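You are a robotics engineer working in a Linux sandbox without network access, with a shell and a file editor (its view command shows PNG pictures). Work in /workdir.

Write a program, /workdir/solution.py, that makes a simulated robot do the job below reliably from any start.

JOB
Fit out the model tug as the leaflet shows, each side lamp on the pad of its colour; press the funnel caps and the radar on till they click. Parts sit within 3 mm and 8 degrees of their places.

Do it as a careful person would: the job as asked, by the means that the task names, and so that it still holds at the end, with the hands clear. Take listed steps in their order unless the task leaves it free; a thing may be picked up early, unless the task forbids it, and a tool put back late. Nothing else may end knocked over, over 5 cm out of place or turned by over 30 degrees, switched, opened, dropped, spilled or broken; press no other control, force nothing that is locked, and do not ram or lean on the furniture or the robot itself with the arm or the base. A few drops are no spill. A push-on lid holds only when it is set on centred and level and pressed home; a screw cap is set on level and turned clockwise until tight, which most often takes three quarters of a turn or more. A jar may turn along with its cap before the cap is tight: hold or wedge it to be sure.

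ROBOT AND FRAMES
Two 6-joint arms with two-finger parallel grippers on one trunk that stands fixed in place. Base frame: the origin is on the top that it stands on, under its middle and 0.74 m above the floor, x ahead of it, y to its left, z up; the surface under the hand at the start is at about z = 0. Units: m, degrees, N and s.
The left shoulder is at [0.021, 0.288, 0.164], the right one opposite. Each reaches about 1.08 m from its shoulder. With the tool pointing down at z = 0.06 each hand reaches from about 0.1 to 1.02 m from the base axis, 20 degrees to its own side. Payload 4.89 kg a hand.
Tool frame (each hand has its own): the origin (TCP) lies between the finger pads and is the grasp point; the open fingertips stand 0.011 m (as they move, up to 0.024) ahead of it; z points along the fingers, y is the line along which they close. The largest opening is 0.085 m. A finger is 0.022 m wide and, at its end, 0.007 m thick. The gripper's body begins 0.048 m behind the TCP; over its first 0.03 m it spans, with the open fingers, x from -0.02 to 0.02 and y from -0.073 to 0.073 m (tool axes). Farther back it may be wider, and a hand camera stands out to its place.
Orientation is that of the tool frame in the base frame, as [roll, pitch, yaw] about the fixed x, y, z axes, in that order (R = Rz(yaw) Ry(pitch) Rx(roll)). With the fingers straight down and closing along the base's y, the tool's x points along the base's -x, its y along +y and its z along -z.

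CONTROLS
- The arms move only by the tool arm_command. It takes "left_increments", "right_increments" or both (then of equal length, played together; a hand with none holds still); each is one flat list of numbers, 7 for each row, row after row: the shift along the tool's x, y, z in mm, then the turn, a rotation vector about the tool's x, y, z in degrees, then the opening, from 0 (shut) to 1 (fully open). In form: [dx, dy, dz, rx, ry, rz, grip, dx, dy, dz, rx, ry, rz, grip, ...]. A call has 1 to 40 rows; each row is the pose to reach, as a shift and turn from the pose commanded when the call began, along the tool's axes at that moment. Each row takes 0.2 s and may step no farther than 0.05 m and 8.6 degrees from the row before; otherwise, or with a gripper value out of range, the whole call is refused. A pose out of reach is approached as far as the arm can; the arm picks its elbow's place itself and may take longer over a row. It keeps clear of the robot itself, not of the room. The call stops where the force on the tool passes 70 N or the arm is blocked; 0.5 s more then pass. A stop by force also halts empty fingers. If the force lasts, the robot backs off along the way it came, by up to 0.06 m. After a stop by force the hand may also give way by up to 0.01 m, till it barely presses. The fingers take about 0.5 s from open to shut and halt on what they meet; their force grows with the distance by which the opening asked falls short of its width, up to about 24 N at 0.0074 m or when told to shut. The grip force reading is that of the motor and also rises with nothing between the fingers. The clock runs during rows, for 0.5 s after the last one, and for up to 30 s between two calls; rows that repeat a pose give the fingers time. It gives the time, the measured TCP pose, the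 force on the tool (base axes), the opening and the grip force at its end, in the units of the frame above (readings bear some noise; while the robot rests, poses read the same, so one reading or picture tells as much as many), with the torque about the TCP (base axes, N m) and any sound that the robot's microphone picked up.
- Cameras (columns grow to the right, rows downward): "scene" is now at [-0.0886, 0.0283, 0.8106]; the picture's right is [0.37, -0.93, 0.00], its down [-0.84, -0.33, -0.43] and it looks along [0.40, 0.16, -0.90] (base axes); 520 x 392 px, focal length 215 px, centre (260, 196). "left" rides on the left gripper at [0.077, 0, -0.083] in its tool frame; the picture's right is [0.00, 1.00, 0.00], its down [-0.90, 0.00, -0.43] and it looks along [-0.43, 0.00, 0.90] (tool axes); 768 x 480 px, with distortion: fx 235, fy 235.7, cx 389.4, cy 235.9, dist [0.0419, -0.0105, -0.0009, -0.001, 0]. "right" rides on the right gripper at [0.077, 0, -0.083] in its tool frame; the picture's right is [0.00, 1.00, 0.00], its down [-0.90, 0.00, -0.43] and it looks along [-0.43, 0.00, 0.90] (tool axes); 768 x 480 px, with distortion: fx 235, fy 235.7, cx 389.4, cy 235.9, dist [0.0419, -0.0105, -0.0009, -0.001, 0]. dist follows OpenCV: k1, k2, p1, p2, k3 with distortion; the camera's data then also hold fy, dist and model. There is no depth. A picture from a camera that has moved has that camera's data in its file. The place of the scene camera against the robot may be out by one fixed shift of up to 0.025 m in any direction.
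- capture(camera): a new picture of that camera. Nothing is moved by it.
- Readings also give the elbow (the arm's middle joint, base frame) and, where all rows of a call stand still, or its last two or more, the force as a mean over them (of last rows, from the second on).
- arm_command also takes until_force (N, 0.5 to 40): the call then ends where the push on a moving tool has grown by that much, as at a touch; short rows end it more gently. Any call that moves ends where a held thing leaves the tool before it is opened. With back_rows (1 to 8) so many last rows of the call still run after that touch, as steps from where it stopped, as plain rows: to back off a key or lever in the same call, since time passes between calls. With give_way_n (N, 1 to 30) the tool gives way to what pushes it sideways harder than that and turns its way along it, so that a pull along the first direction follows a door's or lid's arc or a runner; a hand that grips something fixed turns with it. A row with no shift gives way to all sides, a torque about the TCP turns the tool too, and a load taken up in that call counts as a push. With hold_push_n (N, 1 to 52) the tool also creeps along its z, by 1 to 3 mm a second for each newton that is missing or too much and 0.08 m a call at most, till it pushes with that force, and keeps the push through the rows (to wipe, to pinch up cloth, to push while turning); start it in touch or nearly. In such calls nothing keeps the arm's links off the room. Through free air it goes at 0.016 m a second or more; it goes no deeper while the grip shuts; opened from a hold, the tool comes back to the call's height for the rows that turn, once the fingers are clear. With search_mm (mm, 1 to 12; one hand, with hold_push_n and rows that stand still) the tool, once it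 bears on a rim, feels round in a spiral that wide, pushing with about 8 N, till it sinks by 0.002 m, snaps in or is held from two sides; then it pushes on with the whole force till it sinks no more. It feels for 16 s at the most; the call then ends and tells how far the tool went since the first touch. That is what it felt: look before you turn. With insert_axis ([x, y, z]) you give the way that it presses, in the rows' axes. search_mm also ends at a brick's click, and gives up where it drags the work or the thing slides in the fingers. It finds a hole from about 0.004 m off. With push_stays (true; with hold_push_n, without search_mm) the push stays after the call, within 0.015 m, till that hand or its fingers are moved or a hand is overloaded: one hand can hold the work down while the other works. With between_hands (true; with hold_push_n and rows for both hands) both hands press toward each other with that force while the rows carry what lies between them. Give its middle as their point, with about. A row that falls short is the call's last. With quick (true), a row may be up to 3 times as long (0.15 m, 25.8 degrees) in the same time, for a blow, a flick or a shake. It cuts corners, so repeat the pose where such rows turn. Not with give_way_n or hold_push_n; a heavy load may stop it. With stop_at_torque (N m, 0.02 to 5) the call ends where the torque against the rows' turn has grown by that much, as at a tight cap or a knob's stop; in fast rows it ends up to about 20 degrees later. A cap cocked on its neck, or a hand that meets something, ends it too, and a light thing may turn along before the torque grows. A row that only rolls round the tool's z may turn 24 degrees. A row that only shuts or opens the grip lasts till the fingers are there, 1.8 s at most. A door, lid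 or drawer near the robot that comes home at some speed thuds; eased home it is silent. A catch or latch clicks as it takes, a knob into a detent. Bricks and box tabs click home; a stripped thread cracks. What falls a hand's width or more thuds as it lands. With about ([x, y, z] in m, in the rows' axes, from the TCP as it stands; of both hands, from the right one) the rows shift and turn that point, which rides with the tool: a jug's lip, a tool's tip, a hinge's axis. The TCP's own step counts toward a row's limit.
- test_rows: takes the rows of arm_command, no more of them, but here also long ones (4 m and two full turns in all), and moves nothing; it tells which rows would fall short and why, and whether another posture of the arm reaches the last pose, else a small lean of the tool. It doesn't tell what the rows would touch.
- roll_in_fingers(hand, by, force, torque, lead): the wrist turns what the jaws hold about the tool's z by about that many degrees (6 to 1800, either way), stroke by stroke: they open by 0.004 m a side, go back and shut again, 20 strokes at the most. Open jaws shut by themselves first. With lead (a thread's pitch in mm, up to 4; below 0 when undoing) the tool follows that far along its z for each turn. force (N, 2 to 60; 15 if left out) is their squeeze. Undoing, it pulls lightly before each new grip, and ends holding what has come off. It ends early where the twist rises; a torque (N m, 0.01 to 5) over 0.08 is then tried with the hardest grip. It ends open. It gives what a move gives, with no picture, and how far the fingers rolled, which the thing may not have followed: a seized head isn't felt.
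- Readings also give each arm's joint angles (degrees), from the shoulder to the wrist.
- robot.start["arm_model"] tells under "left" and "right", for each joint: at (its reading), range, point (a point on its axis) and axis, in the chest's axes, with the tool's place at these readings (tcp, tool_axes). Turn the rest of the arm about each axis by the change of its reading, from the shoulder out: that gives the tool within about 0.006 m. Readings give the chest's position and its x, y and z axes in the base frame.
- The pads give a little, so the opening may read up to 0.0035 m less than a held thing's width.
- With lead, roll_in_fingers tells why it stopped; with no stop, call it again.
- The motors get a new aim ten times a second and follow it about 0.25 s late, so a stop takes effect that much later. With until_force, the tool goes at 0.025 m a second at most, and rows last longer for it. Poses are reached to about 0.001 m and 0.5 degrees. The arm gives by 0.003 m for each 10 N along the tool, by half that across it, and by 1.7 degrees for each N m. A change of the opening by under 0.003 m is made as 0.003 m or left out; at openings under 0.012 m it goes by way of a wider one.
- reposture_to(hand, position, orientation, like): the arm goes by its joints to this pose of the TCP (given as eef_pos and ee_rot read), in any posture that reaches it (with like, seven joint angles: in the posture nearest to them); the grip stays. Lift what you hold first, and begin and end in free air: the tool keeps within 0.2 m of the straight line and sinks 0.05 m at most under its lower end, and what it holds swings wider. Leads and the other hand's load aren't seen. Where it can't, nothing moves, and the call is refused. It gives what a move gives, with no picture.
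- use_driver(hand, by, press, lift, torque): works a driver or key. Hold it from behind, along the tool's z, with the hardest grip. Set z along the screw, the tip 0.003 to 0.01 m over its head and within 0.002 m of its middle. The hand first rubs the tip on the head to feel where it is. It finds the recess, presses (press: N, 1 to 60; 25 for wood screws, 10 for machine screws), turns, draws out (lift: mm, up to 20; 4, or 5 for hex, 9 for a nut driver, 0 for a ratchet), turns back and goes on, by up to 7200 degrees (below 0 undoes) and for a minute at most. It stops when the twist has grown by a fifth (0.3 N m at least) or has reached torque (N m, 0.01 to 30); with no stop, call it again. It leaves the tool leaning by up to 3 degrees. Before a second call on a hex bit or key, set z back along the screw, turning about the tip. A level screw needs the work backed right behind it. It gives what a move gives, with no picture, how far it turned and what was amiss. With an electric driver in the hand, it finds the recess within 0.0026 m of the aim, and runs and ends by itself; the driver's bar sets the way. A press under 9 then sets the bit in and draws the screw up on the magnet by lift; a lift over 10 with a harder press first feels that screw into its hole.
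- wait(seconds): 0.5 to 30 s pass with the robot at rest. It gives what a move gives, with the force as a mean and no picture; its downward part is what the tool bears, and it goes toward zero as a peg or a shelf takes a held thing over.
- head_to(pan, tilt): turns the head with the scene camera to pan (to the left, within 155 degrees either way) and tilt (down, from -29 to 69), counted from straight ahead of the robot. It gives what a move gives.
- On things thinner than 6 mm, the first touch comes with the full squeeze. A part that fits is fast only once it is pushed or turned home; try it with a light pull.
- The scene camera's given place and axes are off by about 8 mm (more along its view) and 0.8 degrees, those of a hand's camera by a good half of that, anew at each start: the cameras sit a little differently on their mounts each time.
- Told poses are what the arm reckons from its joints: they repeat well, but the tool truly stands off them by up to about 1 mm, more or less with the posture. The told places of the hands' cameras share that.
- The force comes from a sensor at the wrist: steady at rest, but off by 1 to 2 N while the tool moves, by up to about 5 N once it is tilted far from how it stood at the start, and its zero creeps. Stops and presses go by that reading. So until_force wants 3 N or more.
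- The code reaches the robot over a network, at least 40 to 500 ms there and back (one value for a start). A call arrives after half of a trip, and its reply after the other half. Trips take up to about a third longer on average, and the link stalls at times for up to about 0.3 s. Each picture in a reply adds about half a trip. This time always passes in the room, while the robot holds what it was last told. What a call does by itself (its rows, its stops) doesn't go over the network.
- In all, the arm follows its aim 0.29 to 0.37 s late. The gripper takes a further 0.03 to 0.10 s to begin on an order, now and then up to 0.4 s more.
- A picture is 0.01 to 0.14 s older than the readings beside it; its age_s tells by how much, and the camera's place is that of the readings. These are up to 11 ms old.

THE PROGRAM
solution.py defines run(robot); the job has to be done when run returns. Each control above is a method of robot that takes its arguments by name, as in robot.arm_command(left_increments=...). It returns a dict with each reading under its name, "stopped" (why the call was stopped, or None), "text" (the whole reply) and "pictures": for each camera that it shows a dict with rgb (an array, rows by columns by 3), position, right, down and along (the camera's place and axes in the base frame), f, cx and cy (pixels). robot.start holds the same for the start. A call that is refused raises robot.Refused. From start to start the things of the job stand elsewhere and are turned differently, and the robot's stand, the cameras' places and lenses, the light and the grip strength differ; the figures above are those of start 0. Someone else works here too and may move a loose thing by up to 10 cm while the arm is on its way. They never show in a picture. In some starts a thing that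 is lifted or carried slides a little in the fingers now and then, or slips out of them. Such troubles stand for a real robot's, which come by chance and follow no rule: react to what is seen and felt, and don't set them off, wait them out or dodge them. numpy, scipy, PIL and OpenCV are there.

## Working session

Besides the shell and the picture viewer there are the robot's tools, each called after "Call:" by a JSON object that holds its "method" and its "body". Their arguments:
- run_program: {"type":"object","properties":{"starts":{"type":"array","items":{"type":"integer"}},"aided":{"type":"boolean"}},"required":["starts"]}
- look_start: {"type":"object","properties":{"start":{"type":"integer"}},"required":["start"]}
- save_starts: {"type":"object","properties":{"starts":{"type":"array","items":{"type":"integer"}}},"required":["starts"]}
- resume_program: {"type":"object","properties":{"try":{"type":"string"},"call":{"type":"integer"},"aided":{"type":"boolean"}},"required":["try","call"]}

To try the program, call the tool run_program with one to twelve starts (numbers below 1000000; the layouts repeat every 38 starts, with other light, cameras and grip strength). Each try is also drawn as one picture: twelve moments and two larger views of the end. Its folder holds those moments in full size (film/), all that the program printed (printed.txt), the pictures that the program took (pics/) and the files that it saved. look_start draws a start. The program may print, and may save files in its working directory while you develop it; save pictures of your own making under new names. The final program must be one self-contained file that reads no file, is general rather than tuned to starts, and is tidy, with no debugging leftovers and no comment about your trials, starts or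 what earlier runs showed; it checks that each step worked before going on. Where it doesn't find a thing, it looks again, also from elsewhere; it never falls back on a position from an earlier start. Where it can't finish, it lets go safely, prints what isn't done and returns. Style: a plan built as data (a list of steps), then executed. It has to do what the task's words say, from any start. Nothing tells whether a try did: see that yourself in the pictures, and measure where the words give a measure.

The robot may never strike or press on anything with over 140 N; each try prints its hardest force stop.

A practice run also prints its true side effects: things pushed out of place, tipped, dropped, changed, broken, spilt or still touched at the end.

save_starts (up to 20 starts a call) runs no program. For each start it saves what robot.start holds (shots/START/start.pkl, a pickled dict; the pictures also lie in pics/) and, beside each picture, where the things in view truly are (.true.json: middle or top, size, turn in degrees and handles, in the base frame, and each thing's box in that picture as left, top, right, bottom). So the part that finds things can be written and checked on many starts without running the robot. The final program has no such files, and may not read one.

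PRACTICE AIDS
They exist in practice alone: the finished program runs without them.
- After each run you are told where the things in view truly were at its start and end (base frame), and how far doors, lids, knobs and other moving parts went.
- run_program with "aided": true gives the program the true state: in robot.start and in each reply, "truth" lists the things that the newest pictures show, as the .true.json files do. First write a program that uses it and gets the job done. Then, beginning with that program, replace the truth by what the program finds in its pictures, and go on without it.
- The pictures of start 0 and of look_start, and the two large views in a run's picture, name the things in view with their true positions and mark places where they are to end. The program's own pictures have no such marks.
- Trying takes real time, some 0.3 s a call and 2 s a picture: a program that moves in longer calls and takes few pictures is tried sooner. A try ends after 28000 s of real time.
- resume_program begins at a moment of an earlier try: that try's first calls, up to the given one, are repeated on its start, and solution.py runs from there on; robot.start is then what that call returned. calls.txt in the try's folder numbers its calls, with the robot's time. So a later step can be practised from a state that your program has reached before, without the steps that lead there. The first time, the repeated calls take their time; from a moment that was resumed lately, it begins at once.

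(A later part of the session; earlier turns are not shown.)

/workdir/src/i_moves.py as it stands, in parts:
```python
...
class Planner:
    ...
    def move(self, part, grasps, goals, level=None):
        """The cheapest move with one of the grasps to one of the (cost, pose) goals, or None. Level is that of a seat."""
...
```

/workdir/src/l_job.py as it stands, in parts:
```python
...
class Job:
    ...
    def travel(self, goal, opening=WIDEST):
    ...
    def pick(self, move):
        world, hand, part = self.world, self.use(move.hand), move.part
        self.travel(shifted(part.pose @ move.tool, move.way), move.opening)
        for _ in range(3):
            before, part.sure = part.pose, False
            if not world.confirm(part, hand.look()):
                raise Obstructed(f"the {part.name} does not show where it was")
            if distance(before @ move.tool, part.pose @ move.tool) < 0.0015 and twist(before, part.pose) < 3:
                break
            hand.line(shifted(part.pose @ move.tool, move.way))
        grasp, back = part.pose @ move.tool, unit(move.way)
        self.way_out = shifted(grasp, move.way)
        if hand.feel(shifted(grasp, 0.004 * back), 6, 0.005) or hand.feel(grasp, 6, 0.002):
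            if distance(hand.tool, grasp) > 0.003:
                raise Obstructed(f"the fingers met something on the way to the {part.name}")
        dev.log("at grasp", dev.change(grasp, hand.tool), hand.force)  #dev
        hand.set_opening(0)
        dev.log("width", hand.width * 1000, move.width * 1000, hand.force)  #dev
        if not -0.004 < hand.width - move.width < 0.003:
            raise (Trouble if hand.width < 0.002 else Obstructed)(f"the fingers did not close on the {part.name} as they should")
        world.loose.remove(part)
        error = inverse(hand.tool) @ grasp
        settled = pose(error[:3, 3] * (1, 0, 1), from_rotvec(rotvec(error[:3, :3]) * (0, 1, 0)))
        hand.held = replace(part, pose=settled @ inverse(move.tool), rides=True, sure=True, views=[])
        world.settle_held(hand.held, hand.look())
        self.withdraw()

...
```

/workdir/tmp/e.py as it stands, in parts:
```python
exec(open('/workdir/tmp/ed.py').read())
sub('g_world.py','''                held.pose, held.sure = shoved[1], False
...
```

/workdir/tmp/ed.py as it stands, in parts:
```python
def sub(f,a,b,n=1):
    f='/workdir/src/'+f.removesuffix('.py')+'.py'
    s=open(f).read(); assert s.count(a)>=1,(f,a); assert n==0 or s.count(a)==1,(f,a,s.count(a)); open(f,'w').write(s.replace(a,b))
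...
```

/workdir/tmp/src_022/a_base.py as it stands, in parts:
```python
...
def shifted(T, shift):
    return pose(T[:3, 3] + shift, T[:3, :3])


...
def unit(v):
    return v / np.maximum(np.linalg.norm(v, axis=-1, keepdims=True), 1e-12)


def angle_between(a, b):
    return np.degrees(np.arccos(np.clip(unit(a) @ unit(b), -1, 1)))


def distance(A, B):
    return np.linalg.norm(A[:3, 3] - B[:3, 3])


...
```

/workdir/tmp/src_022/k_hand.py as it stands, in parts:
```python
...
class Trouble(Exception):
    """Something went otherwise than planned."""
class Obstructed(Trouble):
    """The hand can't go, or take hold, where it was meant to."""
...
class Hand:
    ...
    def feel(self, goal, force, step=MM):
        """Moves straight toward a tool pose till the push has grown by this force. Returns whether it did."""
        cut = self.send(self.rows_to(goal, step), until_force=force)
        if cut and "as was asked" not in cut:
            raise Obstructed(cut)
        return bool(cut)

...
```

```bash
cd /workdir; export OMP_NUM_THREADS=1; cp -r src tmp/src_026; cat > tmp/e1.py <<'E'
exec(open('/workdir/tmp/ed.py').read())
sub('l_job.py','''        self.travel(shifted(part.pose @ move.tool, move.way), move.opening)
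        for _ in range(3):''','''        planned = part.pose @ move.tool
        self.travel(shifted(planned, move.way), move.opening)
        for _ in range(3):''')
sub('l_job.py','''        grasp, back = part.pose @ move.tool, unit(move.way)
        self.way_out = shifted(grasp, move.way)
        if hand.feel(shifted(grasp, 0.004 * back), 6, 0.005) or hand.feel(grasp, 6, 0.002):
            if distance(hand.tool, grasp) > 0.003:
                raise Obstructed(f"the fingers met something on the way to the {part.name}")
''','''        grasp, back = part.pose @ move.tool, unit(move.way)
        if angle_between(planned[2, :3], grasp[2, :3]) > 6:
            part.sure = True
            raise Trouble(f"the {part.name} lies otherwise than it seemed")
        self.way_out = shifted(grasp, move.way)
        if hand.feel(shifted(grasp, 0.004 * back), 6, 0.005) or hand.feel(grasp, 6, 0.002):
            if distance(hand.tool, grasp) > 0.003:
                raise Obstructed(f"the fingers met something on the way to the {part.name}")
        elif (short := (hand.tool - grasp)[:3, 3] @ back) > 0.0008:
            hand.feel(shifted(hand.aim, -0.7 * short * back), 6)
''')
E
cat tmp/ed.py; python3 tmp/e1.py && python3 build.py && cat src/a_base.py src/b_kin.py src/c_paints.py build.py
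```

```text
def sub(f,a,b,n=1):
    f='/workdir/src/'+f.removesuffix('.py')+'.py'
    s=open(f).read(); assert s.count(a)>=1,(f,a); assert n==0 or s.count(a)==1,(f,a,s.count(a)); open(f,'w').write(s.replace(a,b))
def cut(f,a,b,new):
    f='/workdir/src/'+f.removesuffix('.py')+'.py'
    s=open(f).read(); i=s.index(a); j=s.index(b,i+1) if b else len(s); open(f,'w').write(s[:i]+new+s[j:])
2122 lines
import copy
import heapq
import itertools
from dataclasses import dataclass, field, replace
from functools import cached_property, lru_cache

import cv2
import numpy as np
from scipy import ndimage
from scipy.spatial import ConvexHull, cKDTree
from scipy.spatial.transform import Rotation

MM = 0.001
UP = np.array([0.0, 0.0, 1.0])


# ---------------------------------------------------------------- poses (4 x 4 matrices)

def pose(position=(0, 0, 0), rotation=np.eye(3)):
    T = np.eye(4)
    T[:3, :3], T[:3, 3] = rotation, position
    return T


def rot(axis, degrees):
    """The turn about the x, y or z axis."""
    c, s = np.cos(np.radians(degrees)), np.sin(np.radians(degrees))
    return np.array({"x": [[1, 0, 0], [0, c, -s], [0, s, c]],
                     "y": [[c, 0, s], [0, 1, 0], [-s, 0, c]],
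                     "z": [[c, -s, 0], [s, c, 0], [0, 0, 1]]}[axis], float)


def turn(axis, degrees):
    return pose(rotation=rot(axis, degrees))


def inverse(T):
    return pose(-T[:3, :3].T @ T[:3, 3], T[:3, :3].T)


def rigid(T):
    """The pose with its axes made exactly square."""
    u, _, v = np.linalg.svd(T[:3, :3])
    return pose(T[:3, 3], u @ v)


def apply(T, points):
    return np.asarray(points) @ T[:3, :3].T + T[:3, 3]


def shifted(T, shift):
    return pose(T[:3, 3] + shift, T[:3, :3])


def rotvec(R):
    return Rotation.from_matrix(R).as_rotvec()


def from_rotvec(v):
    return cv2.Rodrigues(np.asarray(v, float))[0]


def unit(v):
    return v / np.maximum(np.linalg.norm(v, axis=-1, keepdims=True), 1e-12)


def angle_between(a, b):
    return np.degrees(np.arccos(np.clip(unit(a) @ unit(b), -1, 1)))


def distance(A, B):
    return np.linalg.norm(A[:3, 3] - B[:3, 3])


def twist(A, B):
    """The angle between two poses."""
    return np.degrees(np.arccos(np.clip((np.sum(A[:3, :3] * B[:3, :3]) - 1) / 2, -1, 1)))


def tilt(T):
    return angle_between(T[:3, 2], UP)


def heading(v):
    return np.degrees(np.arctan2(v[1], v[0]))


def wrap(degrees):
    return (degrees + 180) % 360 - 180


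def between(A, B, t):
    """The pose at the fraction t of the straight way from A to B."""
    return pose((1 - t) * A[:3, 3] + t * B[:3, 3], A[:3, :3] @ from_rotvec(t * rotvec(A[:3, :3].T @ B[:3, :3])))


def turn_onto(a, b):
    """The smallest turn that brings the direction a to b."""
    return from_rotvec(unit(np.cross(a, b) + 1e-12) * np.radians(angle_between(a, b)))


def tool_down(position, yaw=0.0, lean=0.0, roll=0.0):
    """A tool pose with the fingers down and the camera behind them, seen along yaw; lean swings them to the camera's side."""
    return pose(position, rot("z", yaw) @ rot("y", lean) @ rot("x", roll) @ np.diag([-1.0, 1.0, -1.0]))


# ---------------------------------------------------------------- the arms' kinematics

SIDES = {"left": 1, "right": -1}
BASE_XY, SHOULDER_Z = np.array([0.06, 0.42]), 0.164
UPPER_ARM, FOREARM, WRIST_OFFSET, WRIST_LINK, HAND_LENGTH = 0.425, 0.392, 0.134, 0.1, 0.242
JOINT_LOW = np.array([-60, -60, 12, -60, 15, -168])
JOINT_HIGH = np.array([110, 100, 160, 265, 165, 168])
OVERRUN = 60  # goals are chosen within the ranges above, but an arm may find itself this far outside them
PARK_JOINTS = np.array([40.0, -5.0, 35.0, 30.0, 90.0, 40.0])


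def mirrored(T, side):
    """The right arm is the mirror image of the left one."""
    M = np.diag([1.0, side, 1.0, 1.0])
    return M @ T @ M


def arm_frames(q):
    """The left arm's joint centres, from the base out, and its tool pose at the joint angles q."""
    q1, q2, q3, q4, q5, q6 = np.radians(q)
    ahead, across = np.array([np.cos(q1), -np.sin(q1), 0]), np.array([np.sin(q1), np.cos(q1), 0])
    top = np.array([*BASE_XY, SHOULDER_Z])
    elbow = top + UPPER_ARM * (np.sin(q2) * ahead + np.cos(q2) * UP)
    wrist = elbow + FOREARM * (np.sin(q2 + q3) * ahead + np.cos(q2 + q3) * UP)
    pitch = q4 - q2 - q3
    link = np.cos(pitch) * ahead + np.sin(pitch) * UP
    z = np.sin(q5) * np.cross(across, link) - np.cos(q5) * across
    x = -np.cos(q6) * link + np.sin(q6) * np.cross(z, link)
    flange = wrist - WRIST_OFFSET * across + WRIST_LINK * link
    tool = pose(flange + HAND_LENGTH * z, np.c_[x, np.cross(z, x), z])
    inward = -WRIST_OFFSET * across
    return np.array([top, top + inward, elbow + inward, elbow, wrist, wrist + inward, flange]), tool


def forward(q, side):
    return mirrored(arm_frames(q)[1], side)


def joints_for(T, side, overrun=0):
    """The joint angles (elbow up, wrist ahead) that give the tool pose T, or None. They may overrun their ranges by so many degrees."""
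    T = mirrored(T, side)
    x, z = T[:3, 0], T[:3, 2]
    flange = T[:3, 3] - HAND_LENGTH * z - [*BASE_XY, SHOULDER_Z]
    radius = np.hypot(*flange[:2])
    if radius < WRIST_OFFSET + 0.03:
        return None
    q1 = -np.arctan2(flange[1], flange[0]) - np.arcsin(WRIST_OFFSET / radius)
    ahead, across = np.array([np.cos(q1), -np.sin(q1), 0]), np.array([np.sin(q1), np.cos(q1), 0])
    link = unit(np.cross(z, across))
    wrist = flange - WRIST_LINK * link
    out, high = wrist @ ahead, wrist[2]
    bend = (out ** 2 + high ** 2 - UPPER_ARM ** 2 - FOREARM ** 2) / (2 * UPPER_ARM * FOREARM)
    if abs(bend) > 1 + overrun / 1000:
        return None
    q3 = np.arccos(np.clip(bend, -1, 1))
    q2 = np.arctan2(out, high) - np.arctan2(FOREARM * np.sin(q3), UPPER_ARM + FOREARM * np.cos(q3))
    q = np.degrees([q1, q2, q3, q2 + q3 + np.arctan2(link[2], link @ ahead), np.arccos(-z @ across),
                    np.arctan2(x @ np.cross(z, link), -x @ link)])
    return q if np.all(q >= JOINT_LOW - overrun) and np.all(q <= JOINT_HIGH + overrun) else None


# ---------------------------------------------------------------- colours

# How each paint looks from shade to full light: red, green, blue and the spread of its hue in per cent.
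PAINTS = {
    "mat": [(24, 46, 42, 4), (50, 84, 72, 3.5), (80, 123, 99, 3.5), (105, 158, 127, 3.5)],
    "table": [(26, 22, 16, 5), (53, 44, 32, 6), (100, 76, 53, 4), (140, 102, 68, 3.5), (175, 138, 103, 3.5)],
    "deck": [(70, 60, 40, 6), (106, 85, 58, 5), (171, 130, 80, 4), (205, 168, 114, 4)],
    "peg": [(70, 50, 25, 12), (130, 98, 56, 6), (185, 155, 105, 5)],
    "rope": [(45, 41, 31, 5), (88, 79, 59, 5), (166, 142, 100, 4)],
    "black": [(10, 14, 12, 7), (37, 39, 40, 5), (42, 37, 34, 4), (75, 73, 72, 4)],
    "slate": [(14, 17, 17, 8), (31, 37, 39, 6), (38, 50, 60, 6), (60, 66, 70, 5), (88, 87, 82, 4), (110, 113, 116, 4)],
    "white": [(65, 76, 70, 5), (115, 117, 107, 5), (206, 199, 185, 4)],
    "cream": [(62, 64, 48, 5), (101, 101, 76, 5), (220, 206, 172, 4)],
    "red": [(49, 19, 11, 16), (138, 40, 32, 10), (185, 77, 68, 10)],
    "orange": [(58, 30, 13, 9), (105, 44, 15, 8), (202, 98, 46, 12), (220, 140, 90, 7)],
    "yellow": [(55, 48, 14, 11), (100, 74, 18, 13), (208, 168, 71, 11)],
    "brass": [(55, 50, 15, 13), (108, 83, 22, 10), (200, 165, 65, 13)],
    "green": [(7, 34, 16, 12), (14, 70, 30, 16)],
    "blue": [(18, 32, 62, 10), (45, 70, 116, 9), (80, 105, 160, 8)],
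}
LIT_MAT = (82, 124, 98)
PAINT_INDEX = {name: i for i, name in enumerate(PAINTS)}
LEVELS, DARKEST, BRIGHTEST = 64, np.log(20), np.log(275)
UNSEEN = LEVELS ** 3


def colour_codes(rgb):
    level = ((np.log(np.clip(rgb, 0, 255) + 20) - DARKEST) / (BRIGHTEST - DARKEST) * (LEVELS - 1) + 0.5).astype(np.int32)
    return (level[..., 0] * LEVELS + level[..., 1]) * LEVELS + level[..., 2]


@lru_cache(maxsize=None)
def likeness_table():
    """For each paint and colour code, from 0 to 1: how much likelier that paint is than the surroundings."""
    r, g, b = np.meshgrid(*[np.linspace(DARKEST, BRIGHTEST, LEVELS, dtype=np.float32)] * 3, indexing="ij")
    density = np.zeros((len(PAINTS), LEVELS ** 3), np.float32)
    for row, swatches in zip(density, PAINTS.values()):
        for *rgb, spread in swatches:
            dr, dg, db = (channel.ravel() - np.log(value + 20) for channel, value in zip((r, g, b), rgb))
            hue = ((dr - dg) ** 2 + (db - dg) ** 2) / (spread / 100) ** 2
            row += (1 + hue / 12) ** -7 * np.exp(-((dr + dg + db) / 3) ** 2 / 0.15) / (spread / 100) ** 2 / len(swatches)
    ground = density[PAINT_INDEX["mat"]] + density[PAINT_INDEX["table"]]
    likeness = density / (density + 0.5 * ground + 0.02 * density.sum(axis=0) + 0.3)
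    return np.c_[likeness, np.full(len(PAINTS), 0.5, np.float32)]


@lru_cache(maxsize=None)
def shape_likeness(shape):
    return likeness_table()[shape.probes[2]].max(axis=0)
import glob,sys,os
files=sorted(glob.glob('/workdir/src/*.py'))
final=len(sys.argv)>1 and sys.argv[1]=='final'
text=''.join(open(f).read() for f in files if not (final and 'z_dev' in f))
if final: text=''.join(l for l in text.splitlines(True) if not l.rstrip().endswith('#dev'))
open('/workdir/solution.py','w').write(text); compile(text,'solution.py','exec'); print(len(text.splitlines()),'lines')
```

Call:
{"method": "run_program", "body": {"starts": [290,291,292,293,294,295,296,297,298,299,300,301]}}

```text
start 290: the program ran to its end; ended at 919 s after 500 calls; force stops 0; side effects: none; picture: runs/027_start290/film.png
truly, at the start (base frame, m): tug hull middle [0.265, -0.045, 0.046], turned -90.0 degrees; deckhouse middle [0.192, 0.337, 0.026], turned -64.0 degrees; wheelhouse middle [0.413, 0.225, 0.027], turned 74.0 degrees; funnel middle [0.05, -0.103, 0.024], turned 31.0 degrees; funnel middle [0.238, -0.359, 0.032], turned 104.0 degrees; wheelhouse roof middle [0.413, 0.094, 0.019], turned 114.0 degrees; mast middle [0.447, -0.007, 0.039], turned -48.0 degrees; searchlight middle [0.408, -0.447, 0.013], turned 55.0 degrees; red side lamp middle [0.495, -0.303, 0.01], turned -4.0 degrees; green side lamp middle [0.434, -0.128, 0.018], turned -157.0 degrees; towing winch middle [0.455, 0.353, 0.022], turned 176.0 degrees; work boat middle [0.295, 0.174, 0.017], turned -137.0 degrees; capstan middle [0.281, -0.279, 0.021], turned 140.0 degrees; bollard middle [0.506, -0.406, 0.01], turned 58.0 degrees; bollard middle [0.505, -0.355, 0.01], turned -90.0 degrees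; bollard middle [0.395, -0.186, 0.018], turned 6.0 degrees
truly, at the end (base frame, m): tug hull middle [0.265, -0.045, 0.046], turned -90.0 degrees; deckhouse middle [0.265, -0.067, 0.093], turned -90.0 degrees; wheelhouse middle [0.266, -0.097, 0.121], turned -90.0 degrees; funnel middle [0.251, -0.029, 0.126], turned -24.0 degrees; funnel middle [0.281, -0.029, 0.126], turned 148.0 degrees; wheelhouse roof middle [0.266, -0.097, 0.143], turned -90.0 degrees; mast middle [0.266, -0.077, 0.175], turned 12.0 degrees; searchlight middle [0.266, -0.117, 0.157], turned -90.0 degrees; red side lamp middle [0.287, -0.096, 0.154], turned 3.0 degrees; green side lamp middle [0.245, -0.096, 0.154], turned -169.0 degrees; towing winch middle [0.265, 0.021, 0.09], turned 91.0 degrees; work boat middle [0.265, 0.067, 0.083], turned 90.0 degrees; capstan middle [0.265, -0.185, 0.087], turned 154.0 degrees; bollard middle [0.287, 0.103, 0.084], turned 132.0 degrees; bollard middle [0.243, 0.103, 0.084], turned -20.0 degrees; bollard middle [0.292, -0.153, 0.084], turned 22.0 degrees
The tug is fitted out.

start 291: the program ran to its end; ended at 1330 s after 615 calls; force stops 0; side effects: none; picture: runs/027_start291/film.png
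truly, at the start (base frame, m): tug hull middle [0.268, 0.041, 0.046], turned -89.0 degrees; deckhouse middle [0.219, 0.443, 0.025], turned 131.0 degrees; wheelhouse middle [0.349, 0.44, 0.025], turned 16.0 degrees; funnel middle [0.164, -0.002, 0.024], turned 89.0 degrees; funnel middle [0.203, -0.269, 0.032], turned 119.0 degrees; wheelhouse roof middle [0.406, 0.22, 0.019], turned 40.0 degrees; mast middle [0.44, 0.078, 0.039], turned -122.0 degrees; red side lamp middle [0.387, 0.089, 0.018], turned 46.0 degrees; green side lamp middle [0.469, -0.203, 0.018], turned -38.0 degrees; towing winch middle [0.415, 0.146, 0.024], turned 91.0 degrees; work boat middle [0.427, 0.343, 0.017], turned 67.0 degrees; capstan middle [0.284, -0.226, 0.021], turned -33.0 degrees; bollard middle [0.444, -0.154, 0.018], turned -172.0 degrees; bollard middle [0.349, -0.15, 0.018], turned -137.0 degrees; bollard middle [0.332, -0.199, 0.018], turned 99.0 degrees; bollard middle [0.339, -0.233, 0.018], turned -77.0 degrees
truly, at the end (base frame, m): tug hull middle [0.264, 0.043, 0.046], turned -87.0 degrees; deckhouse middle [0.265, 0.021, 0.093], turned -87.0 degrees; wheelhouse middle [0.266, -0.009, 0.121], turned -87.0 degrees; funnel middle [0.278, 0.059, 0.126], turned 11.0 degrees; funnel middle [0.248, 0.058, 0.126], turned 174.0 degrees; wheelhouse roof middle [0.266, -0.01, 0.143], turned -86.0 degrees; mast middle [0.264, 0.01, 0.175], turned -178.0 degrees; searchlight middle [0.268, -0.029, 0.157], turned -86.0 degrees; red side lamp middle [0.287, -0.007, 0.154], turned 88.0 degrees; green side lamp middle [0.245, -0.01, 0.154], turned 4.0 degrees; towing winch middle [0.26, 0.109, 0.09], turned 93.0 degrees; work boat middle [0.258, 0.154, 0.083], turned 94.0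 degrees; capstan middle [0.271, -0.097, 0.087], turned -33.0 degrees; bollard middle [0.296, -0.063, 0.084], turned -160.0 degrees; bollard middle [0.242, -0.066, 0.084], turned -111.0 degrees; bollard middle [0.234, 0.189, 0.084], turned 140.0 degrees
The tug is fitted out.

start 292: the program ran to its end; ended at 1321 s after 617 calls; force stops 0; side effects: none; picture: runs/027_start292/film.png
truly, at the start (base frame, m): tug hull middle [0.272, 0.05, 0.046], turned -91.0 degrees; deckhouse middle [0.198, 0.381, 0.025], turned -99.0 degrees; wheelhouse middle [0.454, 0.167, 0.027], turned 78.0 degrees; funnel middle [0.156, -0.053, 0.024], turned -59.0 degrees; funnel middle [0.256, -0.147, 0.032], turned 170.0 degrees; wheelhouse roof middle [0.439, 0.344, 0.019], turned 76.0 degrees; mast middle [0.514, -0.24, 0.009], turned 96.0 degrees; searchlight middle [0.334, -0.33, 0.021], turned -179.0 degrees; red side lamp middle [0.468, -0.198, 0.018], turned -57.0 degrees; green side lamp middle [0.423, -0.22, 0.018], turned 23.0 degrees; towing winch middle [0.36, 0.364, 0.024], turned 109.0 degrees; work boat middle [0.403, 0.256, 0.017], turned 165.0 degrees; capstan middle [0.388, -0.34, 0.021], turned -3.0 degrees; bollard middle [0.473, -0.097, 0.018], turned -143.0 degrees; bollard middle [0.415, -0.05, 0.018], turned -155.0 degrees; bollard middle [0.35, -0.131, 0.018], turned 44.0 degrees
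truly, at the end (base frame, m): tug hull middle [0.272, 0.05, 0.046], turned -91.0 degrees; deckhouse middle [0.272, 0.027, 0.093], turned -91.0 degrees; wheelhouse middle [0.271, -0.002, 0.121], turned -91.0 degrees; funnel middle [0.257, 0.066, 0.126], turned -93.0 degrees; funnel middle [0.287, 0.065, 0.126], turned 151.0 degrees; wheelhouse roof middle [0.271, -0.003, 0.143], turned -92.0 degrees; mast middle [0.272, 0.017, 0.175], turned -28.0 degrees; searchlight middle [0.27, -0.023, 0.157], turned -91.0 degrees; red side lamp middle [0.293, -0.002, 0.154], turned 5.0 degrees; green side lamp middle [0.251, -0.001, 0.154], turned 52.0 degrees; towing winch middle [0.273, 0.116, 0.09], turned 89.0 degrees; work boat middle [0.274, 0.162, 0.083], turned 89.0 degrees; capstan middle [0.27, -0.09, 0.087], turned 26.0 degrees; bollard middle [0.297, -0.059, 0.084], turned -123.0 degrees; bollard middle [0.244, -0.058, 0.084], turned -146.0 degrees; bollard middle [0.252, 0.198, 0.084], turned 71.0 degrees
deckhouse: the part slipped out of the fingers
green lamp: the green lamp does not show where it was
The tug is fitted out.

start 293: the program ran to its end; ended at 1141 s after 615 calls; force stops 0; side effects: none; picture: runs/027_start293/film.png
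truly, at the start (base frame, m): tug hull middle [0.265, 0.005, 0.046], turned -90.0 degrees; deckhouse middle [0.228, 0.359, 0.027], turned -124.0 degrees; wheelhouse middle [0.341, 0.392, 0.027], turned 51.0 degrees; funnel middle [0.113, -0.078, 0.024], turned -71.0 degrees; funnel middle [0.422, -0.381, 0.032], turned -73.0 degrees; wheelhouse roof middle [0.381, 0.19, 0.019], turned 123.0 degrees; mast middle [0.359, 0.072, 0.039], turned 93.0 degrees; searchlight middle [0.172, -0.25, 0.007], turned 146.0 degrees; red side lamp middle [0.436, -0.105, 0.018], turned -46.0 degrees; green side lamp middle [0.449, -0.14, 0.018], turned 153.0 degrees; towing winch middle [0.211, 0.203, 0.024], turned 91.0 degrees; work boat middle [0.472, 0.272, 0.017], turned 103.0 degrees; bollard middle [0.423, 0.017, 0.018], turned 161.0 degrees; bollard middle [0.345, -0.037, 0.018], turned -59.0 degrees; bollard middle [0.485, -0.247, 0.01], turned -87.0 degrees; bollard middle [0.404, 0.085, 0.018], turned 170.0 degrees
truly, at the end (base frame, m): tug hull middle [0.265, 0.005, 0.046], turned -90.0 degrees; deckhouse middle [0.265, -0.017, 0.093], turned -90.0 degrees; wheelhouse middle [0.265, -0.046, 0.121], turned -90.0 degrees; funnel middle [0.25, 0.021, 0.126], turned -132.0 degrees; funnel middle [0.28, 0.021, 0.126], turned -3.0 degrees; wheelhouse roof middle [0.265, -0.047, 0.143], turned -91.0 degrees; mast middle [0.266, -0.027, 0.175], turned 153.0 degrees; searchlight middle [0.265, -0.066, 0.157], turned -91.0 degrees; red side lamp middle [0.286, -0.046, 0.154], turned 9.0 degrees; green side lamp middle [0.244, -0.045, 0.154], turned -175.0 degrees; towing winch middle [0.265, 0.071, 0.09], turned 90.0 degrees; work boat middle [0.265, 0.117, 0.083], turned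 90.0 degrees; capstan middle [0.265, -0.135, 0.087], turned 112.0 degrees; bollard middle [0.292, -0.103, 0.084], turned 150.0 degrees; bollard middle [0.243, 0.153, 0.084], turned 13.0 degrees; bollard middle [0.287, 0.153, 0.084], turned -25.0 degrees
The tug is fitted out.

start 294: the program ran to its end; ended at 1163 s after 615 calls; force stops 0; side effects: none; picture: runs/027_start294/film.png
truly, at the start (base frame, m): tug hull middle [0.22, -0.069, 0.046], turned -86.0 degrees; deckhouse middle [0.18, 0.296, 0.025], turned -108.0 degrees; wheelhouse middle [0.34, 0.069, 0.027], turned -61.0 degrees; funnel middle [0.227, -0.277, 0.032], turned -90.0 degrees; funnel middle [0.239, -0.418, 0.032], turned -5.0 degrees; wheelhouse roof middle [0.344, 0.195, 0.019], turned 138.0 degrees; mast middle [0.467, -0.081, 0.039], turned 140.0 degrees; searchlight middle [0.318, -0.451, 0.007], turned 179.0 degrees; red side lamp middle [0.376, -0.186, 0.018], turned -173.0 degrees; green side lamp middle [0.311, -0.164, 0.018], turned 143.0 degrees; towing winch middle [0.451, 0.19, 0.024], turned 88.0 degrees; work boat middle [0.446, 0.119, 0.017], turned -87.0 degrees; bollard middle [0.337, -0.102, 0.018], turned -136.0 degrees; bollard middle [0.296, -0.381, 0.018], turned -53.0 degrees; bollard middle [0.433, -0.233, 0.018], turned -154.0 degrees; bollard middle [0.497, -0.384, 0.01], turned 78.0 degrees
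truly, at the end (base frame, m): tug hull middle [0.22, -0.069, 0.046], turned -86.0 degrees; deckhouse middle [0.222, -0.091, 0.093], turned -86.0 degrees; funnel middle [0.204, -0.054, 0.126], turned -159.0 degrees; funnel middle [0.234, -0.052, 0.126], turned 18.0 degrees; wheelhouse roof middle [0.224, -0.121, 0.143], turned -86.0 degrees; mast middle [0.223, -0.101, 0.175], turned 138.0 degrees; searchlight middle [0.226, -0.141, 0.157], turned -86.0 degrees; red side lamp middle [0.245, -0.119, 0.154], turned -177.0 degrees; green side lamp middle [0.203, -0.122, 0.154], turned 96.0 degrees; towing winch middle [0.216, -0.003, 0.09], turned 94.0 degrees; work boat middle [0.213, 0.043, 0.083], turned -86.0 degrees; capstan middle [0.23, -0.209, 0.087], turned -137.0 degrees; bollard middle [0.2, -0.178, 0.084], turned -136.0 degrees; bollard middle [0.188, 0.078, 0.084], turned 68.0 degrees; bollard middle [0.254, -0.175, 0.084], turned -143.0 degrees; bollard middle [0.233, 0.08, 0.084], turned 149.0 degrees
funnel cap: the funnel cap does not show where it was
green lamp: the green lamp has shifted in the fingers
The tug is fitted out.

start 295: the program ran to its end; ended at 1125 s after 588 calls; force stops 0; side effects: none; picture: runs/027_start295/film.png
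truly, at the start (base frame, m): tug hull middle [0.265, 0.055, 0.046], turned -90.0 degrees; deckhouse middle [0.191, 0.321, 0.026], turned 59.0 degrees; wheelhouse middle [0.342, 0.346, 0.027], turned -115.0 degrees; funnel middle [0.409, -0.318, 0.032], turned -101.0 degrees; wheelhouse roof middle [0.441, 0.215, 0.019], turned 163.0 degrees; mast middle [0.404, 0.081, 0.039], turned -43.0 degrees; red side lamp middle [0.395, -0.035, 0.018], turned -8.0 degrees; green side lamp middle [0.389, 0.036, 0.018], turned 151.0 degrees; towing winch middle [0.34, 0.431, 0.024], turned -16.0 degrees; work boat middle [0.451, 0.308, 0.017], turned 132.0 degrees; capstan middle [0.183, -0.188, 0.013], turned -146.0 degrees; bollard middle [0.445, -0.296, 0.018], turned 105.0 degrees; bollard middle [0.45, -0.103, 0.018], turned -1.0 degrees; bollard middle [0.469, -0.224, 0.018], turned 71.0 degrees; bollard middle [0.472, -0.152, 0.018], turned 49.0 degrees; funnel cap middle [0.263, -0.193, 0.016], turned -61.0 degrees
truly, at the end (base frame, m): tug hull middle [0.265, 0.055, 0.046], turned -90.0 degrees; deckhouse middle [0.265, 0.033, 0.093], turned -90.0 degrees; wheelhouse middle [0.265, 0.004, 0.121], turned -91.0 degrees; funnel middle [0.28, 0.071, 0.126], turned 146.0 degrees; funnel middle [0.25, 0.071, 0.126], turned -65.0 degrees; wheelhouse roof middle [0.265, 0.004, 0.143], turned -91.0 degrees; mast middle [0.265, 0.024, 0.175], turned -77.0 degrees; searchlight middle [0.264, -0.016, 0.157], turned -90.0 degrees; red side lamp middle [0.286, 0.004, 0.154], turned 48.0 degrees; green side lamp middle [0.244, 0.005, 0.154], turned -151.0 degrees; towing winch middle [0.265, 0.121, 0.09], turned -90.0 degrees; work boat middle [0.265, 0.167, 0.083], turned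 90.0 degrees; capstan middle [0.265, -0.085, 0.087], turned -137.0 degrees; bollard middle [0.287, 0.203, 0.084], turned 156.0 degrees; bollard middle [0.238, -0.053, 0.084], turned 13.0 degrees; bollard middle [0.243, 0.203, 0.084], turned 129.0 degrees
The tug is fitted out.

start 296: the program ran to its end; ended at 1126 s after 574 calls; force stops 0; side effects: none; picture: runs/027_start296/film.png
truly, at the start (base frame, m): tug hull middle [0.213, 0.13, 0.044], turned 172.0 degrees; deckhouse middle [0.246, 0.289, 0.027], turned 153.0 degrees; wheelhouse middle [0.197, 0.461, 0.024], turned 30.0 degrees; funnel middle [0.077, -0.083, 0.024], turned -179.0 degrees; funnel middle [0.219, -0.036, 0.032], turned 15.0 degrees; wheelhouse roof middle [0.298, 0.418, 0.019], turned 112.0 degrees; mast middle [0.275, -0.114, 0.039], turned -17.0 degrees; searchlight middle [0.368, -0.333, 0.021], turned 129.0 degrees; red side lamp middle [0.305, -0.044, 0.018], turned 141.0 degrees; green side lamp middle [0.405, 0.002, 0.018], turned -63.0 degrees; towing winch middle [0.42, 0.431, 0.024], turned -176.0 degrees; work boat middle [0.406, 0.282, 0.017], turned 157.0 degrees; capstan middle [0.202, -0.324, 0.021], turned 38.0 degrees; bollard middle [0.305, -0.254, 0.018], turned -113.0 degrees; bollard middle [0.353, -0.143, 0.018], turned 7.0 degrees; funnel cap middle [0.314, -0.343, 0.013], turned -76.0 degrees
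truly, at the end (base frame, m): tug hull middle [0.213, 0.13, 0.044], turned 172.0 degrees; deckhouse middle [0.19, 0.133, 0.091], turned 172.0 degrees; wheelhouse middle [0.161, 0.137, 0.119], turned 172.0 degrees; funnel middle [0.226, 0.113, 0.125], turned -151.0 degrees; funnel middle [0.23, 0.143, 0.125], turned 39.0 degrees; wheelhouse roof middle [0.16, 0.137, 0.141], turned 172.0 degrees; mast middle [0.179, 0.135, 0.174], turned -65.0 degrees; searchlight middle [0.14, 0.14, 0.155], turned 172.0 degrees; red side lamp middle [0.158, 0.116, 0.152], turned -160.0 degrees; green side lamp middle [0.164, 0.158, 0.152], turned -37.0 degrees; towing winch middle [0.277, 0.121, 0.09], turned 171.0 degrees; work boat middle [0.323, 0.114, 0.083], turned 172.0 degrees; capstan middle [0.073, 0.15, 0.084], turned -2.0 degrees; bollard middle [0.356, 0.087, 0.084], turned -68.0 degrees; bollard middle [0.361, 0.131, 0.085], turned 154.0 degrees; bollard middle [0.101, 0.118, 0.082], turned 56.0 degrees
work boat: the work boat lies otherwise than it seemed
wheelhouse: the arm fell short
wheelhouse: the arm fell short
The tug is fitted out.

start 297: the program ran to its end; ended at 1177 s after 564 calls; force stops 0; side effects: none; picture: runs/027_start297/film.png
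truly, at the start (base frame, m): tug hull middle [0.227, 0.069, 0.044], turned 131.0 degrees; deckhouse middle [0.244, 0.311, 0.027], turned 9.0 degrees; wheelhouse middle [0.43, 0.46, 0.024], turned 106.0 degrees; funnel middle [0.103, -0.174, 0.024], turned 3.0 degrees; funnel middle [0.196, -0.273, 0.032], turned 151.0 degrees; wheelhouse roof middle [0.447, 0.338, 0.019], turned 69.0 degrees; mast middle [0.504, -0.21, 0.031], turned 23.0 degrees; searchlight middle [0.24, -0.27, 0.021], turned 84.0 degrees; red side lamp middle [0.409, -0.079, 0.018], turned -125.0 degrees; green side lamp middle [0.461, -0.239, 0.018], turned 47.0 degrees; towing winch middle [0.417, 0.213, 0.024], turned 32.0 degrees; capstan middle [0.196, -0.33, 0.021], turned 172.0 degrees; bollard middle [0.431, -0.14, 0.018], turned 149.0 degrees; bollard middle [0.501, -0.3, 0.01], turned 156.0 degrees; bollard middle [0.446, -0.295, 0.018], turned -173.0 degrees; bollard middle [0.331, -0.126, 0.018], turned -176.0 degrees
truly, at the end (base frame, m): tug hull middle [0.227, 0.069, 0.044], turned 131.0 degrees; deckhouse middle [0.211, 0.086, 0.091], turned 131.0 degrees; funnel middle [0.247, 0.067, 0.125], turned -16.0 degrees; funnel middle [0.224, 0.047, 0.125], turned 110.0 degrees; wheelhouse roof middle [0.191, 0.108, 0.14], turned 131.0 degrees; mast middle [0.204, 0.093, 0.174], turned 143.0 degrees; searchlight middle [0.178, 0.124, 0.155], turned 131.0 degrees; red side lamp middle [0.176, 0.094, 0.152], turned -90.0 degrees; green side lamp middle [0.208, 0.121, 0.152], turned 64.0 degrees; towing winch middle [0.268, 0.019, 0.09], turned 130.0 degrees; work boat middle [0.298, -0.016, 0.084], turned 131.0 degrees; capstan middle [0.134, 0.175, 0.083], turned 120.0 degrees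; bollard middle [0.135, 0.134, 0.08], turned -167.0 degrees; bollard middle [0.305, -0.058, 0.085], turned -150.0 degrees; bollard middle [0.338, -0.029, 0.086], turned -125.0 degrees; bollard middle [0.176, 0.169, 0.082], turned -164.0 degrees
work boat: the arm fell short
work boat: the arm fell short
work boat: the fingers did not close on the work boat as they should
The tug is fitted out.

start 298: the program ran to its end; ended at 1428 s after 663 calls; force stops 0; side effects: none; picture: runs/027_start298/film.png
truly, at the start (base frame, m): tug hull middle [0.265, 0.055, 0.046], turned -90.0 degrees; deckhouse middle [0.226, 0.306, 0.027], turned 138.0 degrees; wheelhouse middle [0.386, 0.451, 0.026], turned -82.0 degrees; funnel middle [0.227, -0.177, 0.032], turned -90.0 degrees; funnel middle [0.254, -0.256, 0.032], turned 7.0 degrees; wheelhouse roof middle [0.357, 0.315, 0.019], turned 98.0 degrees; mast middle [0.505, -0.232, 0.031], turned 36.0 degrees; searchlight middle [0.29, -0.343, 0.013], turned 162.0 degrees; red side lamp middle [0.343, 0.021, 0.018], turned 126.0 degrees; green side lamp middle [0.32, -0.217, 0.018], turned 103.0 degrees; towing winch middle [0.429, 0.246, 0.024], turned -91.0 degrees; work boat middle [0.457, 0.371, 0.017], turned 39.0 degrees; capstan middle [0.343, -0.351, 0.01], turned 29.0 degrees; bollard middle [0.494, -0.002, 0.007], turned -90.0 degrees; bollard middle [0.486, -0.042, 0.007], turned -102.0 degrees; bollard middle [0.354, -0.235, 0.018], turned 47.0 degrees
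truly, at the end (base frame, m): tug hull middle [0.265, 0.055, 0.046], turned -90.0 degrees; deckhouse middle [0.265, 0.033, 0.093], turned -90.0 degrees; wheelhouse middle [0.265, 0.004, 0.121], turned -90.0 degrees; funnel middle [0.28, 0.071, 0.126], turned -72.0 degrees; funnel middle [0.25, 0.071, 0.126], turned 54.0 degrees; wheelhouse roof middle [0.265, 0.003, 0.143], turned -90.0 degrees; mast middle [0.265, 0.023, 0.175], turned -12.0 degrees; searchlight middle [0.265, -0.017, 0.157], turned -90.0 degrees; red side lamp middle [0.286, 0.004, 0.154], turned 131.0 degrees; green side lamp middle [0.244, 0.004, 0.154], turned 150.0 degrees; towing winch middle [0.265, 0.121, 0.09], turned -90.0 degrees; work boat middle [0.265, 0.167, 0.083], turned 90.0 degrees; capstan middle [0.265, -0.085, 0.087], turned -102.0 degrees; bollard middle [0.238, -0.053, 0.084], turned 149.0 degrees; bollard middle [0.292, -0.053, 0.084], turned 97.0 degrees; bollard middle [0.287, 0.203, 0.084], turned 102.0 degrees
bollard: the bollard does not show where it was
roof: the part slipped out of the fingers
The tug is fitted out.

start 299: the program ran to its end; ended at 1322 s after 541 calls; force stops 0; side effects: none; picture: runs/027_start299/film.png
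truly, at the start (base frame, m): tug hull middle [0.261, 0.124, 0.046], turned 94.0 degrees; wheelhouse middle [0.401, 0.234, 0.027], turned 59.0 degrees; funnel middle [0.15, -0.035, 0.024], turned -44.0 degrees; funnel middle [0.159, -0.179, 0.011], turned 89.0 degrees; wheelhouse roof middle [0.33, 0.349, 0.019], turned -90.0 degrees; mast middle [0.361, 0.015, 0.039], turned -119.0 degrees; searchlight middle [0.345, -0.259, 0.021], turned -16.0 degrees; red side lamp middle [0.483, -0.113, 0.01], turned 92.0 degrees; green side lamp middle [0.343, -0.082, 0.018], turned -179.0 degrees; towing winch middle [0.474, 0.45, 0.024], turned 34.0 degrees; work boat middle [0.407, 0.324, 0.017], turned -141.0 degrees; capstan middle [0.214, -0.253, 0.021], turned -78.0 degrees; bollard middle [0.46, -0.063, 0.018], turned -172.0 degrees; bollard middle [0.427, -0.091, 0.018], turned 97.0 degrees; bollard middle [0.38, -0.024, 0.018], turned -75.0 degrees; bollard middle [0.401, 0.131, 0.018], turned -76.0 degrees
truly, at the end (base frame, m): tug hull middle [0.261, 0.124, 0.046], turned 94.0 degrees; deckhouse middle [0.26, 0.146, 0.093], turned 94.0 degrees; wheelhouse middle [0.258, 0.176, 0.121], turned 94.0 degrees; funnel middle [0.247, 0.107, 0.126], turned -31.0 degrees; funnel middle [0.277, 0.109, 0.126], turned 158.0 degrees; wheelhouse roof middle [0.258, 0.176, 0.143], turned 93.0 degrees; mast middle [0.259, 0.157, 0.175], turned -166.0 degrees; searchlight middle [0.257, 0.196, 0.157], turned 91.0 degrees; red side lamp middle [0.237, 0.174, 0.154], turned 119.0 degrees; towing winch middle [0.266, 0.058, 0.09], turned -86.0 degrees; work boat middle [0.269, 0.012, 0.083], turned 94.0 degrees; capstan middle [0.252, 0.264, 0.087], turned 22.0 degrees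; bollard middle [0.293, -0.022, 0.084], turned -156.0 degrees; bollard middle [0.249, -0.025, 0.084], turned 124.0 degrees; bollard middle [0.227, 0.23, 0.084], turned -95.0 degrees; funnel cap middle [0.247, 0.107, 0.15], turned 14.0 degrees
bollard: the fingers did not close on the bollard as they should
The tug is fitted out.

start 300: the program ran to its end; ended at 1253 s after 582 calls; force stops 0; side effects: none; picture: runs/027_start300/film.png
truly, at the start (base frame, m): tug hull middle [0.249, 0.064, 0.046], turned -89.0 degrees; deckhouse middle [0.405, 0.151, 0.027], turned 40.0 degrees; wheelhouse middle [0.391, 0.268, 0.027], turned 121.0 degrees; funnel middle [0.213, -0.145, 0.032], turned 115.0 degrees; funnel middle [0.261, -0.287, 0.032], turned 124.0 degrees; wheelhouse roof middle [0.276, 0.398, 0.019], turned 64.0 degrees; mast middle [0.314, -0.131, 0.039], turned -63.0 degrees; searchlight middle [0.364, -0.344, 0.013], turned -147.0 degrees; red side lamp middle [0.362, 0.056, 0.018], turned -79.0 degrees; green side lamp middle [0.499, -0.272, 0.01], turned -117.0 degrees; towing winch middle [0.415, 0.353, 0.024], turned -88.0 degrees; work boat middle [0.189, 0.39, 0.017], turned 28.0 degrees; bollard middle [0.445, 0.041, 0.018], turned 24.0 degrees; bollard middle [0.478, -0.101, 0.007], turned 74.0 degrees; bollard middle [0.348, -0.172, 0.018], turned -176.0 degrees; bollard middle [0.334, -0.019, 0.018], turned 165.0 degrees
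truly, at the end (base frame, m): tug hull middle [0.249, 0.064, 0.046], turned -89.0 degrees; deckhouse middle [0.249, 0.042, 0.093], turned -89.0 degrees; wheelhouse middle [0.25, 0.012, 0.121], turned -89.0 degrees; funnel middle [0.234, 0.079, 0.126], turned 95.0 degrees; funnel middle [0.264, 0.08, 0.126], turned 169.0 degrees; wheelhouse roof middle [0.25, 0.012, 0.143], turned -89.0 degrees; mast middle [0.25, 0.032, 0.175], turned -7.0 degrees; searchlight middle [0.25, -0.009, 0.157], turned -90.0 degrees; red side lamp middle [0.271, 0.013, 0.154], turned -27.0 degrees; green side lamp middle [0.229, 0.012, 0.154], turned -79.0 degrees; towing winch middle [0.249, 0.13, 0.09], turned -90.0 degrees; work boat middle [0.248, 0.176, 0.083], turned -89.0 degrees; capstan middle [0.251, -0.076, 0.087], turned -92.0 degrees; bollard middle [0.277, -0.044, 0.084], turned 38.0 degrees; bollard middle [0.223, -0.044, 0.084], turned 97.0 degrees; bollard middle [0.27, 0.212, 0.084], turned -107.0 degrees
wheelhouse: the part slipped out of the fingers
The tug is fitted out.

start 301: the program ran to its end; ended at 1339 s after 571 calls; force stops 0; side effects: none; picture: runs/027_start301/film.png
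truly, at the start (base frame, m): tug hull middle [0.265, 0.055, 0.046], turned -90.0 degrees; deckhouse middle [0.223, 0.349, 0.027], turned -74.0 degrees; wheelhouse middle [0.325, 0.439, 0.027], turned 166.0 degrees; funnel middle [0.096, -0.048, 0.024], turned 8.0 degrees; funnel middle [0.236, -0.295, 0.032], turned 126.0 degrees; wheelhouse roof middle [0.407, 0.206, 0.019], turned -179.0 degrees; mast middle [0.472, 0.036, 0.039], turned 121.0 degrees; red side lamp middle [0.43, -0.17, 0.018], turned -16.0 degrees; green side lamp middle [0.352, -0.291, 0.018], turned -86.0 degrees; towing winch middle [0.474, 0.432, 0.024], turned 140.0 degrees; work boat middle [0.368, 0.316, 0.017], turned 105.0 degrees; bollard middle [0.425, 0.044, 0.018], turned -89.0 degrees; bollard middle [0.297, -0.189, 0.018], turned 173.0 degrees; bollard middle [0.438, -0.226, 0.018], turned -47.0 degrees; bollard middle [0.419, -0.138, 0.018], turned -116.0 degrees; funnel cap middle [0.4, -0.323, 0.016], turned -22.0 degrees
truly, at the end (base frame, m): tug hull middle [0.265, 0.055, 0.046], turned -90.0 degrees; deckhouse middle [0.265, 0.033, 0.093], turned -90.0 degrees; wheelhouse middle [0.265, 0.004, 0.121], turned -90.0 degrees; funnel middle [0.25, 0.072, 0.126], turned -88.0 degrees; funnel middle [0.28, 0.071, 0.126], turned 139.0 degrees; wheelhouse roof middle [0.265, 0.004, 0.143], turned -90.0 degrees; mast middle [0.265, 0.024, 0.175], turned 39.0 degrees; searchlight middle [0.265, -0.016, 0.157], turned -92.0 degrees; red side lamp middle [0.286, 0.005, 0.154], turned 38.0 degrees; green side lamp middle [0.244, 0.005, 0.154], turned -47.0 degrees; towing winch middle [0.265, 0.121, 0.09], turned 90.0 degrees; work boat middle [0.265, 0.167, 0.083], turned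 90.0 degrees; capstan middle [0.265, -0.085, 0.087], turned 89.0 degrees; bollard middle [0.238, -0.053, 0.084], turned -64.0 degrees; bollard middle [0.243, 0.203, 0.084], turned -152.0 degrees; bollard middle [0.287, 0.203, 0.084], turned -1.0 degrees
radar: the radar does not show where it was
The tug is fitted out.
```

```bash
cd /workdir; grep -n "hull\|HULL" runs/027_start291/log.txt | awk -F'[][]' '{split($2,a," "); if (a[1]^2+a[2]^2>2.2 || a[6]^2>0.3) print}' | cut -c1-160; echo; for n in 296 297; do echo == $n; grep -n TROUBLE -B6 -A2 runs/027_start$n/log.txt | cut -c1-260; done
```

```text
94:168 348s HULL wide 0.10 [-2.4 -0.7 0.0 -0.2 0.0 0.3]
95:174 359s HULL wide 0.10 [-2.5 -0.7 0.2 -0.4 0.1 0.3]
96:181 380s FIND HULL 0.31 [-2.2 -3.4 0.6 1.0 -0.2 2.1]
256:459 991s hull 0.26 [-2.3 0.1 -0.0 -0.1 0.4 -0.1]

== 296
75-134 254s STEP 5 work boat cpu 103.83 MB 246
76-134 254s move work boat final right at [406. 282.  17.] w24 tilt0 lean0>1 sure=False cost0.0
77-140 267s inspect work boat 0.91 0.19 [-2.0 -0.7 1.2 -0.2 6.4 0.1] 6.38
78-140 267s move work boat final right at [407. 282.  18.] w24 tilt6 lean6>1 sure=True cost0.1
79-144 275s confirm 0.79 0.91 [1.5 0.2 -0.6 0.3 -5.7 -0.3]
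80-146 277s confirm 0.77 0.91 [-0.2 -0.4 -0.4 -0.1 -0.7 0.3]
81:146 277s TROUBLE the work boat lies otherwise than it seemed
82-146 277s move work boat final right at [407. 282.  17.] w24 tilt0 lean0>1 sure=True cost0.0
83-148 279s confirm 0.78 0.91 [0.5 0.3 0.0 -0.0 -0.0 -0.4]
--
155-243 447s STEP 10 wheelhouse cpu 119.06 MB 246
156-243 447s move wheelhouse aside left at [197. 460.  24.] w49 tilt12 lean45>55 sure=False cost5.5
157-250 467s inspect wheelhouse 1.12 0.31 [0.7 0.3 -0.2 0.6 0.0 0.3] 11.41
158-250 467s move wheelhouse aside left at [198. 461.  24.] w49 tilt11 lean46>55 sure=True cost5.3
159-256 488s confirm 1.01 1.12 [0.1 0.0 -0.0 -0.1 -0.5 -0.2]
160-257 490s REPLY None ["left hand out of reach, approached as far as the arm can: row 6 (row 6: the arm would meet the robot's body; short by 0.006 m and 0.0 degrees)"]
161:257 490s TROUBLE the arm fell short
162-258 492s move wheelhouse aside right at [198. 461.  24.] w49 tilt11 lean38>47 sure=False cost5.8
163-268 521s inspect wheelhouse 0.96 0.15 [-1.6 -0.3 1.0 0.8 4.6 1.7] 13.65
164-268 521s move wheelhouse aside right at [198. 461.  25.] w49 tilt14 lean39>47 sure=True cost4.7
165-272 536s confirm 1.02 0.96 [1.1 0.1 -0.5 -0.8 -3.5 -1.6]
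166-274 538s confirm 1.06 0.96 [0.1 0.2 -0.1 0.1 -0.2 -0.2]
167-275 541s REPLY None ["right hand out of reach, approached as far as the arm can: row 9 (row 9: the arm would meet the robot's body; short by 0.004 m and 0.0 degrees)"]
168:275 541s TROUBLE the arm fell short
169-276 542s move wheelhouse aside right at [198. 461.  24.] w6 tilt12 lean22>28 sure=False cost6.1
170-283 560s inspect wheelhouse 1.17 0.36 [0.4 -0.1 0.2 0.0 -0.6 -0.1] 11.32
== 297
77-142 288s STEP 5 work boat cpu 132.07 MB 248
78-142 288s move work boat aside left at [225. 455.  14.] w24 tilt23 lean29>20 sure=False cost6.4
79-153 318s inspect work boat 1.07 0.29 [0.9 -0.6 -0.3 0.1 1.2 0.8] 24.32
80-153 318s move work boat aside right at [226. 456.  13.] w66 tilt24 lean4>28 sure=True cost6.8
81-157 324s confirm 1.15 1.07 [0.0 0.1 0.1 0.0 -0.1 -0.1]
82-158 327s REPLY None ["right hand out of reach, approached as far as the arm can: row 6 (row 6: the arm would meet the robot's body; short by 0.007 m and 0.0 degrees)"]
83:158 327s TROUBLE the arm fell short
84-159 328s move work boat aside right at [226. 456.  13.] w66 tilt24 lean9>33 sure=False cost7.3
85-167 347s inspect work boat 1.07 0.32 [-0.2 -0.0 -0.0 0.1 0.2 -0.0] 24.35
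86-167 347s move work boat aside right at [226. 456.  13.] w66 tilt24 lean9>33 sure=True cost7.2
87-171 358s confirm 1.17 1.07 [-0.1 -0.0 0.1 0.0 -0.2 -0.0]
88-172 361s REPLY None ["right hand out of reach, approached as far as the arm can: row 9 (row 9: the arm would meet the robot's body; short by 0.007 m and 0.0 degrees)"]
89:172 361s TROUBLE the arm fell short
90-173 363s move work boat aside right at [226. 456.  14.] w27 tilt24 lean20>35 sure=False cost2.2
91-180 382s inspect work boat 1.07 0.28 [0.3 0.1 -0.3 -0.3 0.6 0.1] 24.71
92-180 382s move work boat aside right at [226. 456.  13.] w57 tilt25 lean24>44 sure=True cost2.9
93-183 390s confirm 1.16 1.07 [0.1 0.2 0.1 0.0 -0.6 -0.3]
94-185 395s at grasp [0.0 -0.1 -0.4 -0.3 0.4 0.1] [0.8 -0.1 -0.8]
95-186 397s width 24.10 57.04 [0.9 0.0 0.2]
96:186 397s TROUBLE the fingers did not close on the work boat as they should
97-188 401s move work boat aside right at [225. 456.  13.] w57 tilt24 lean24>43 sure=False cost3.1
98-196 425s inspect work boat 1.13 0.33 [-10.2 -3.9 -1.4 -23.3 -16.4 111.2] 0.33
```

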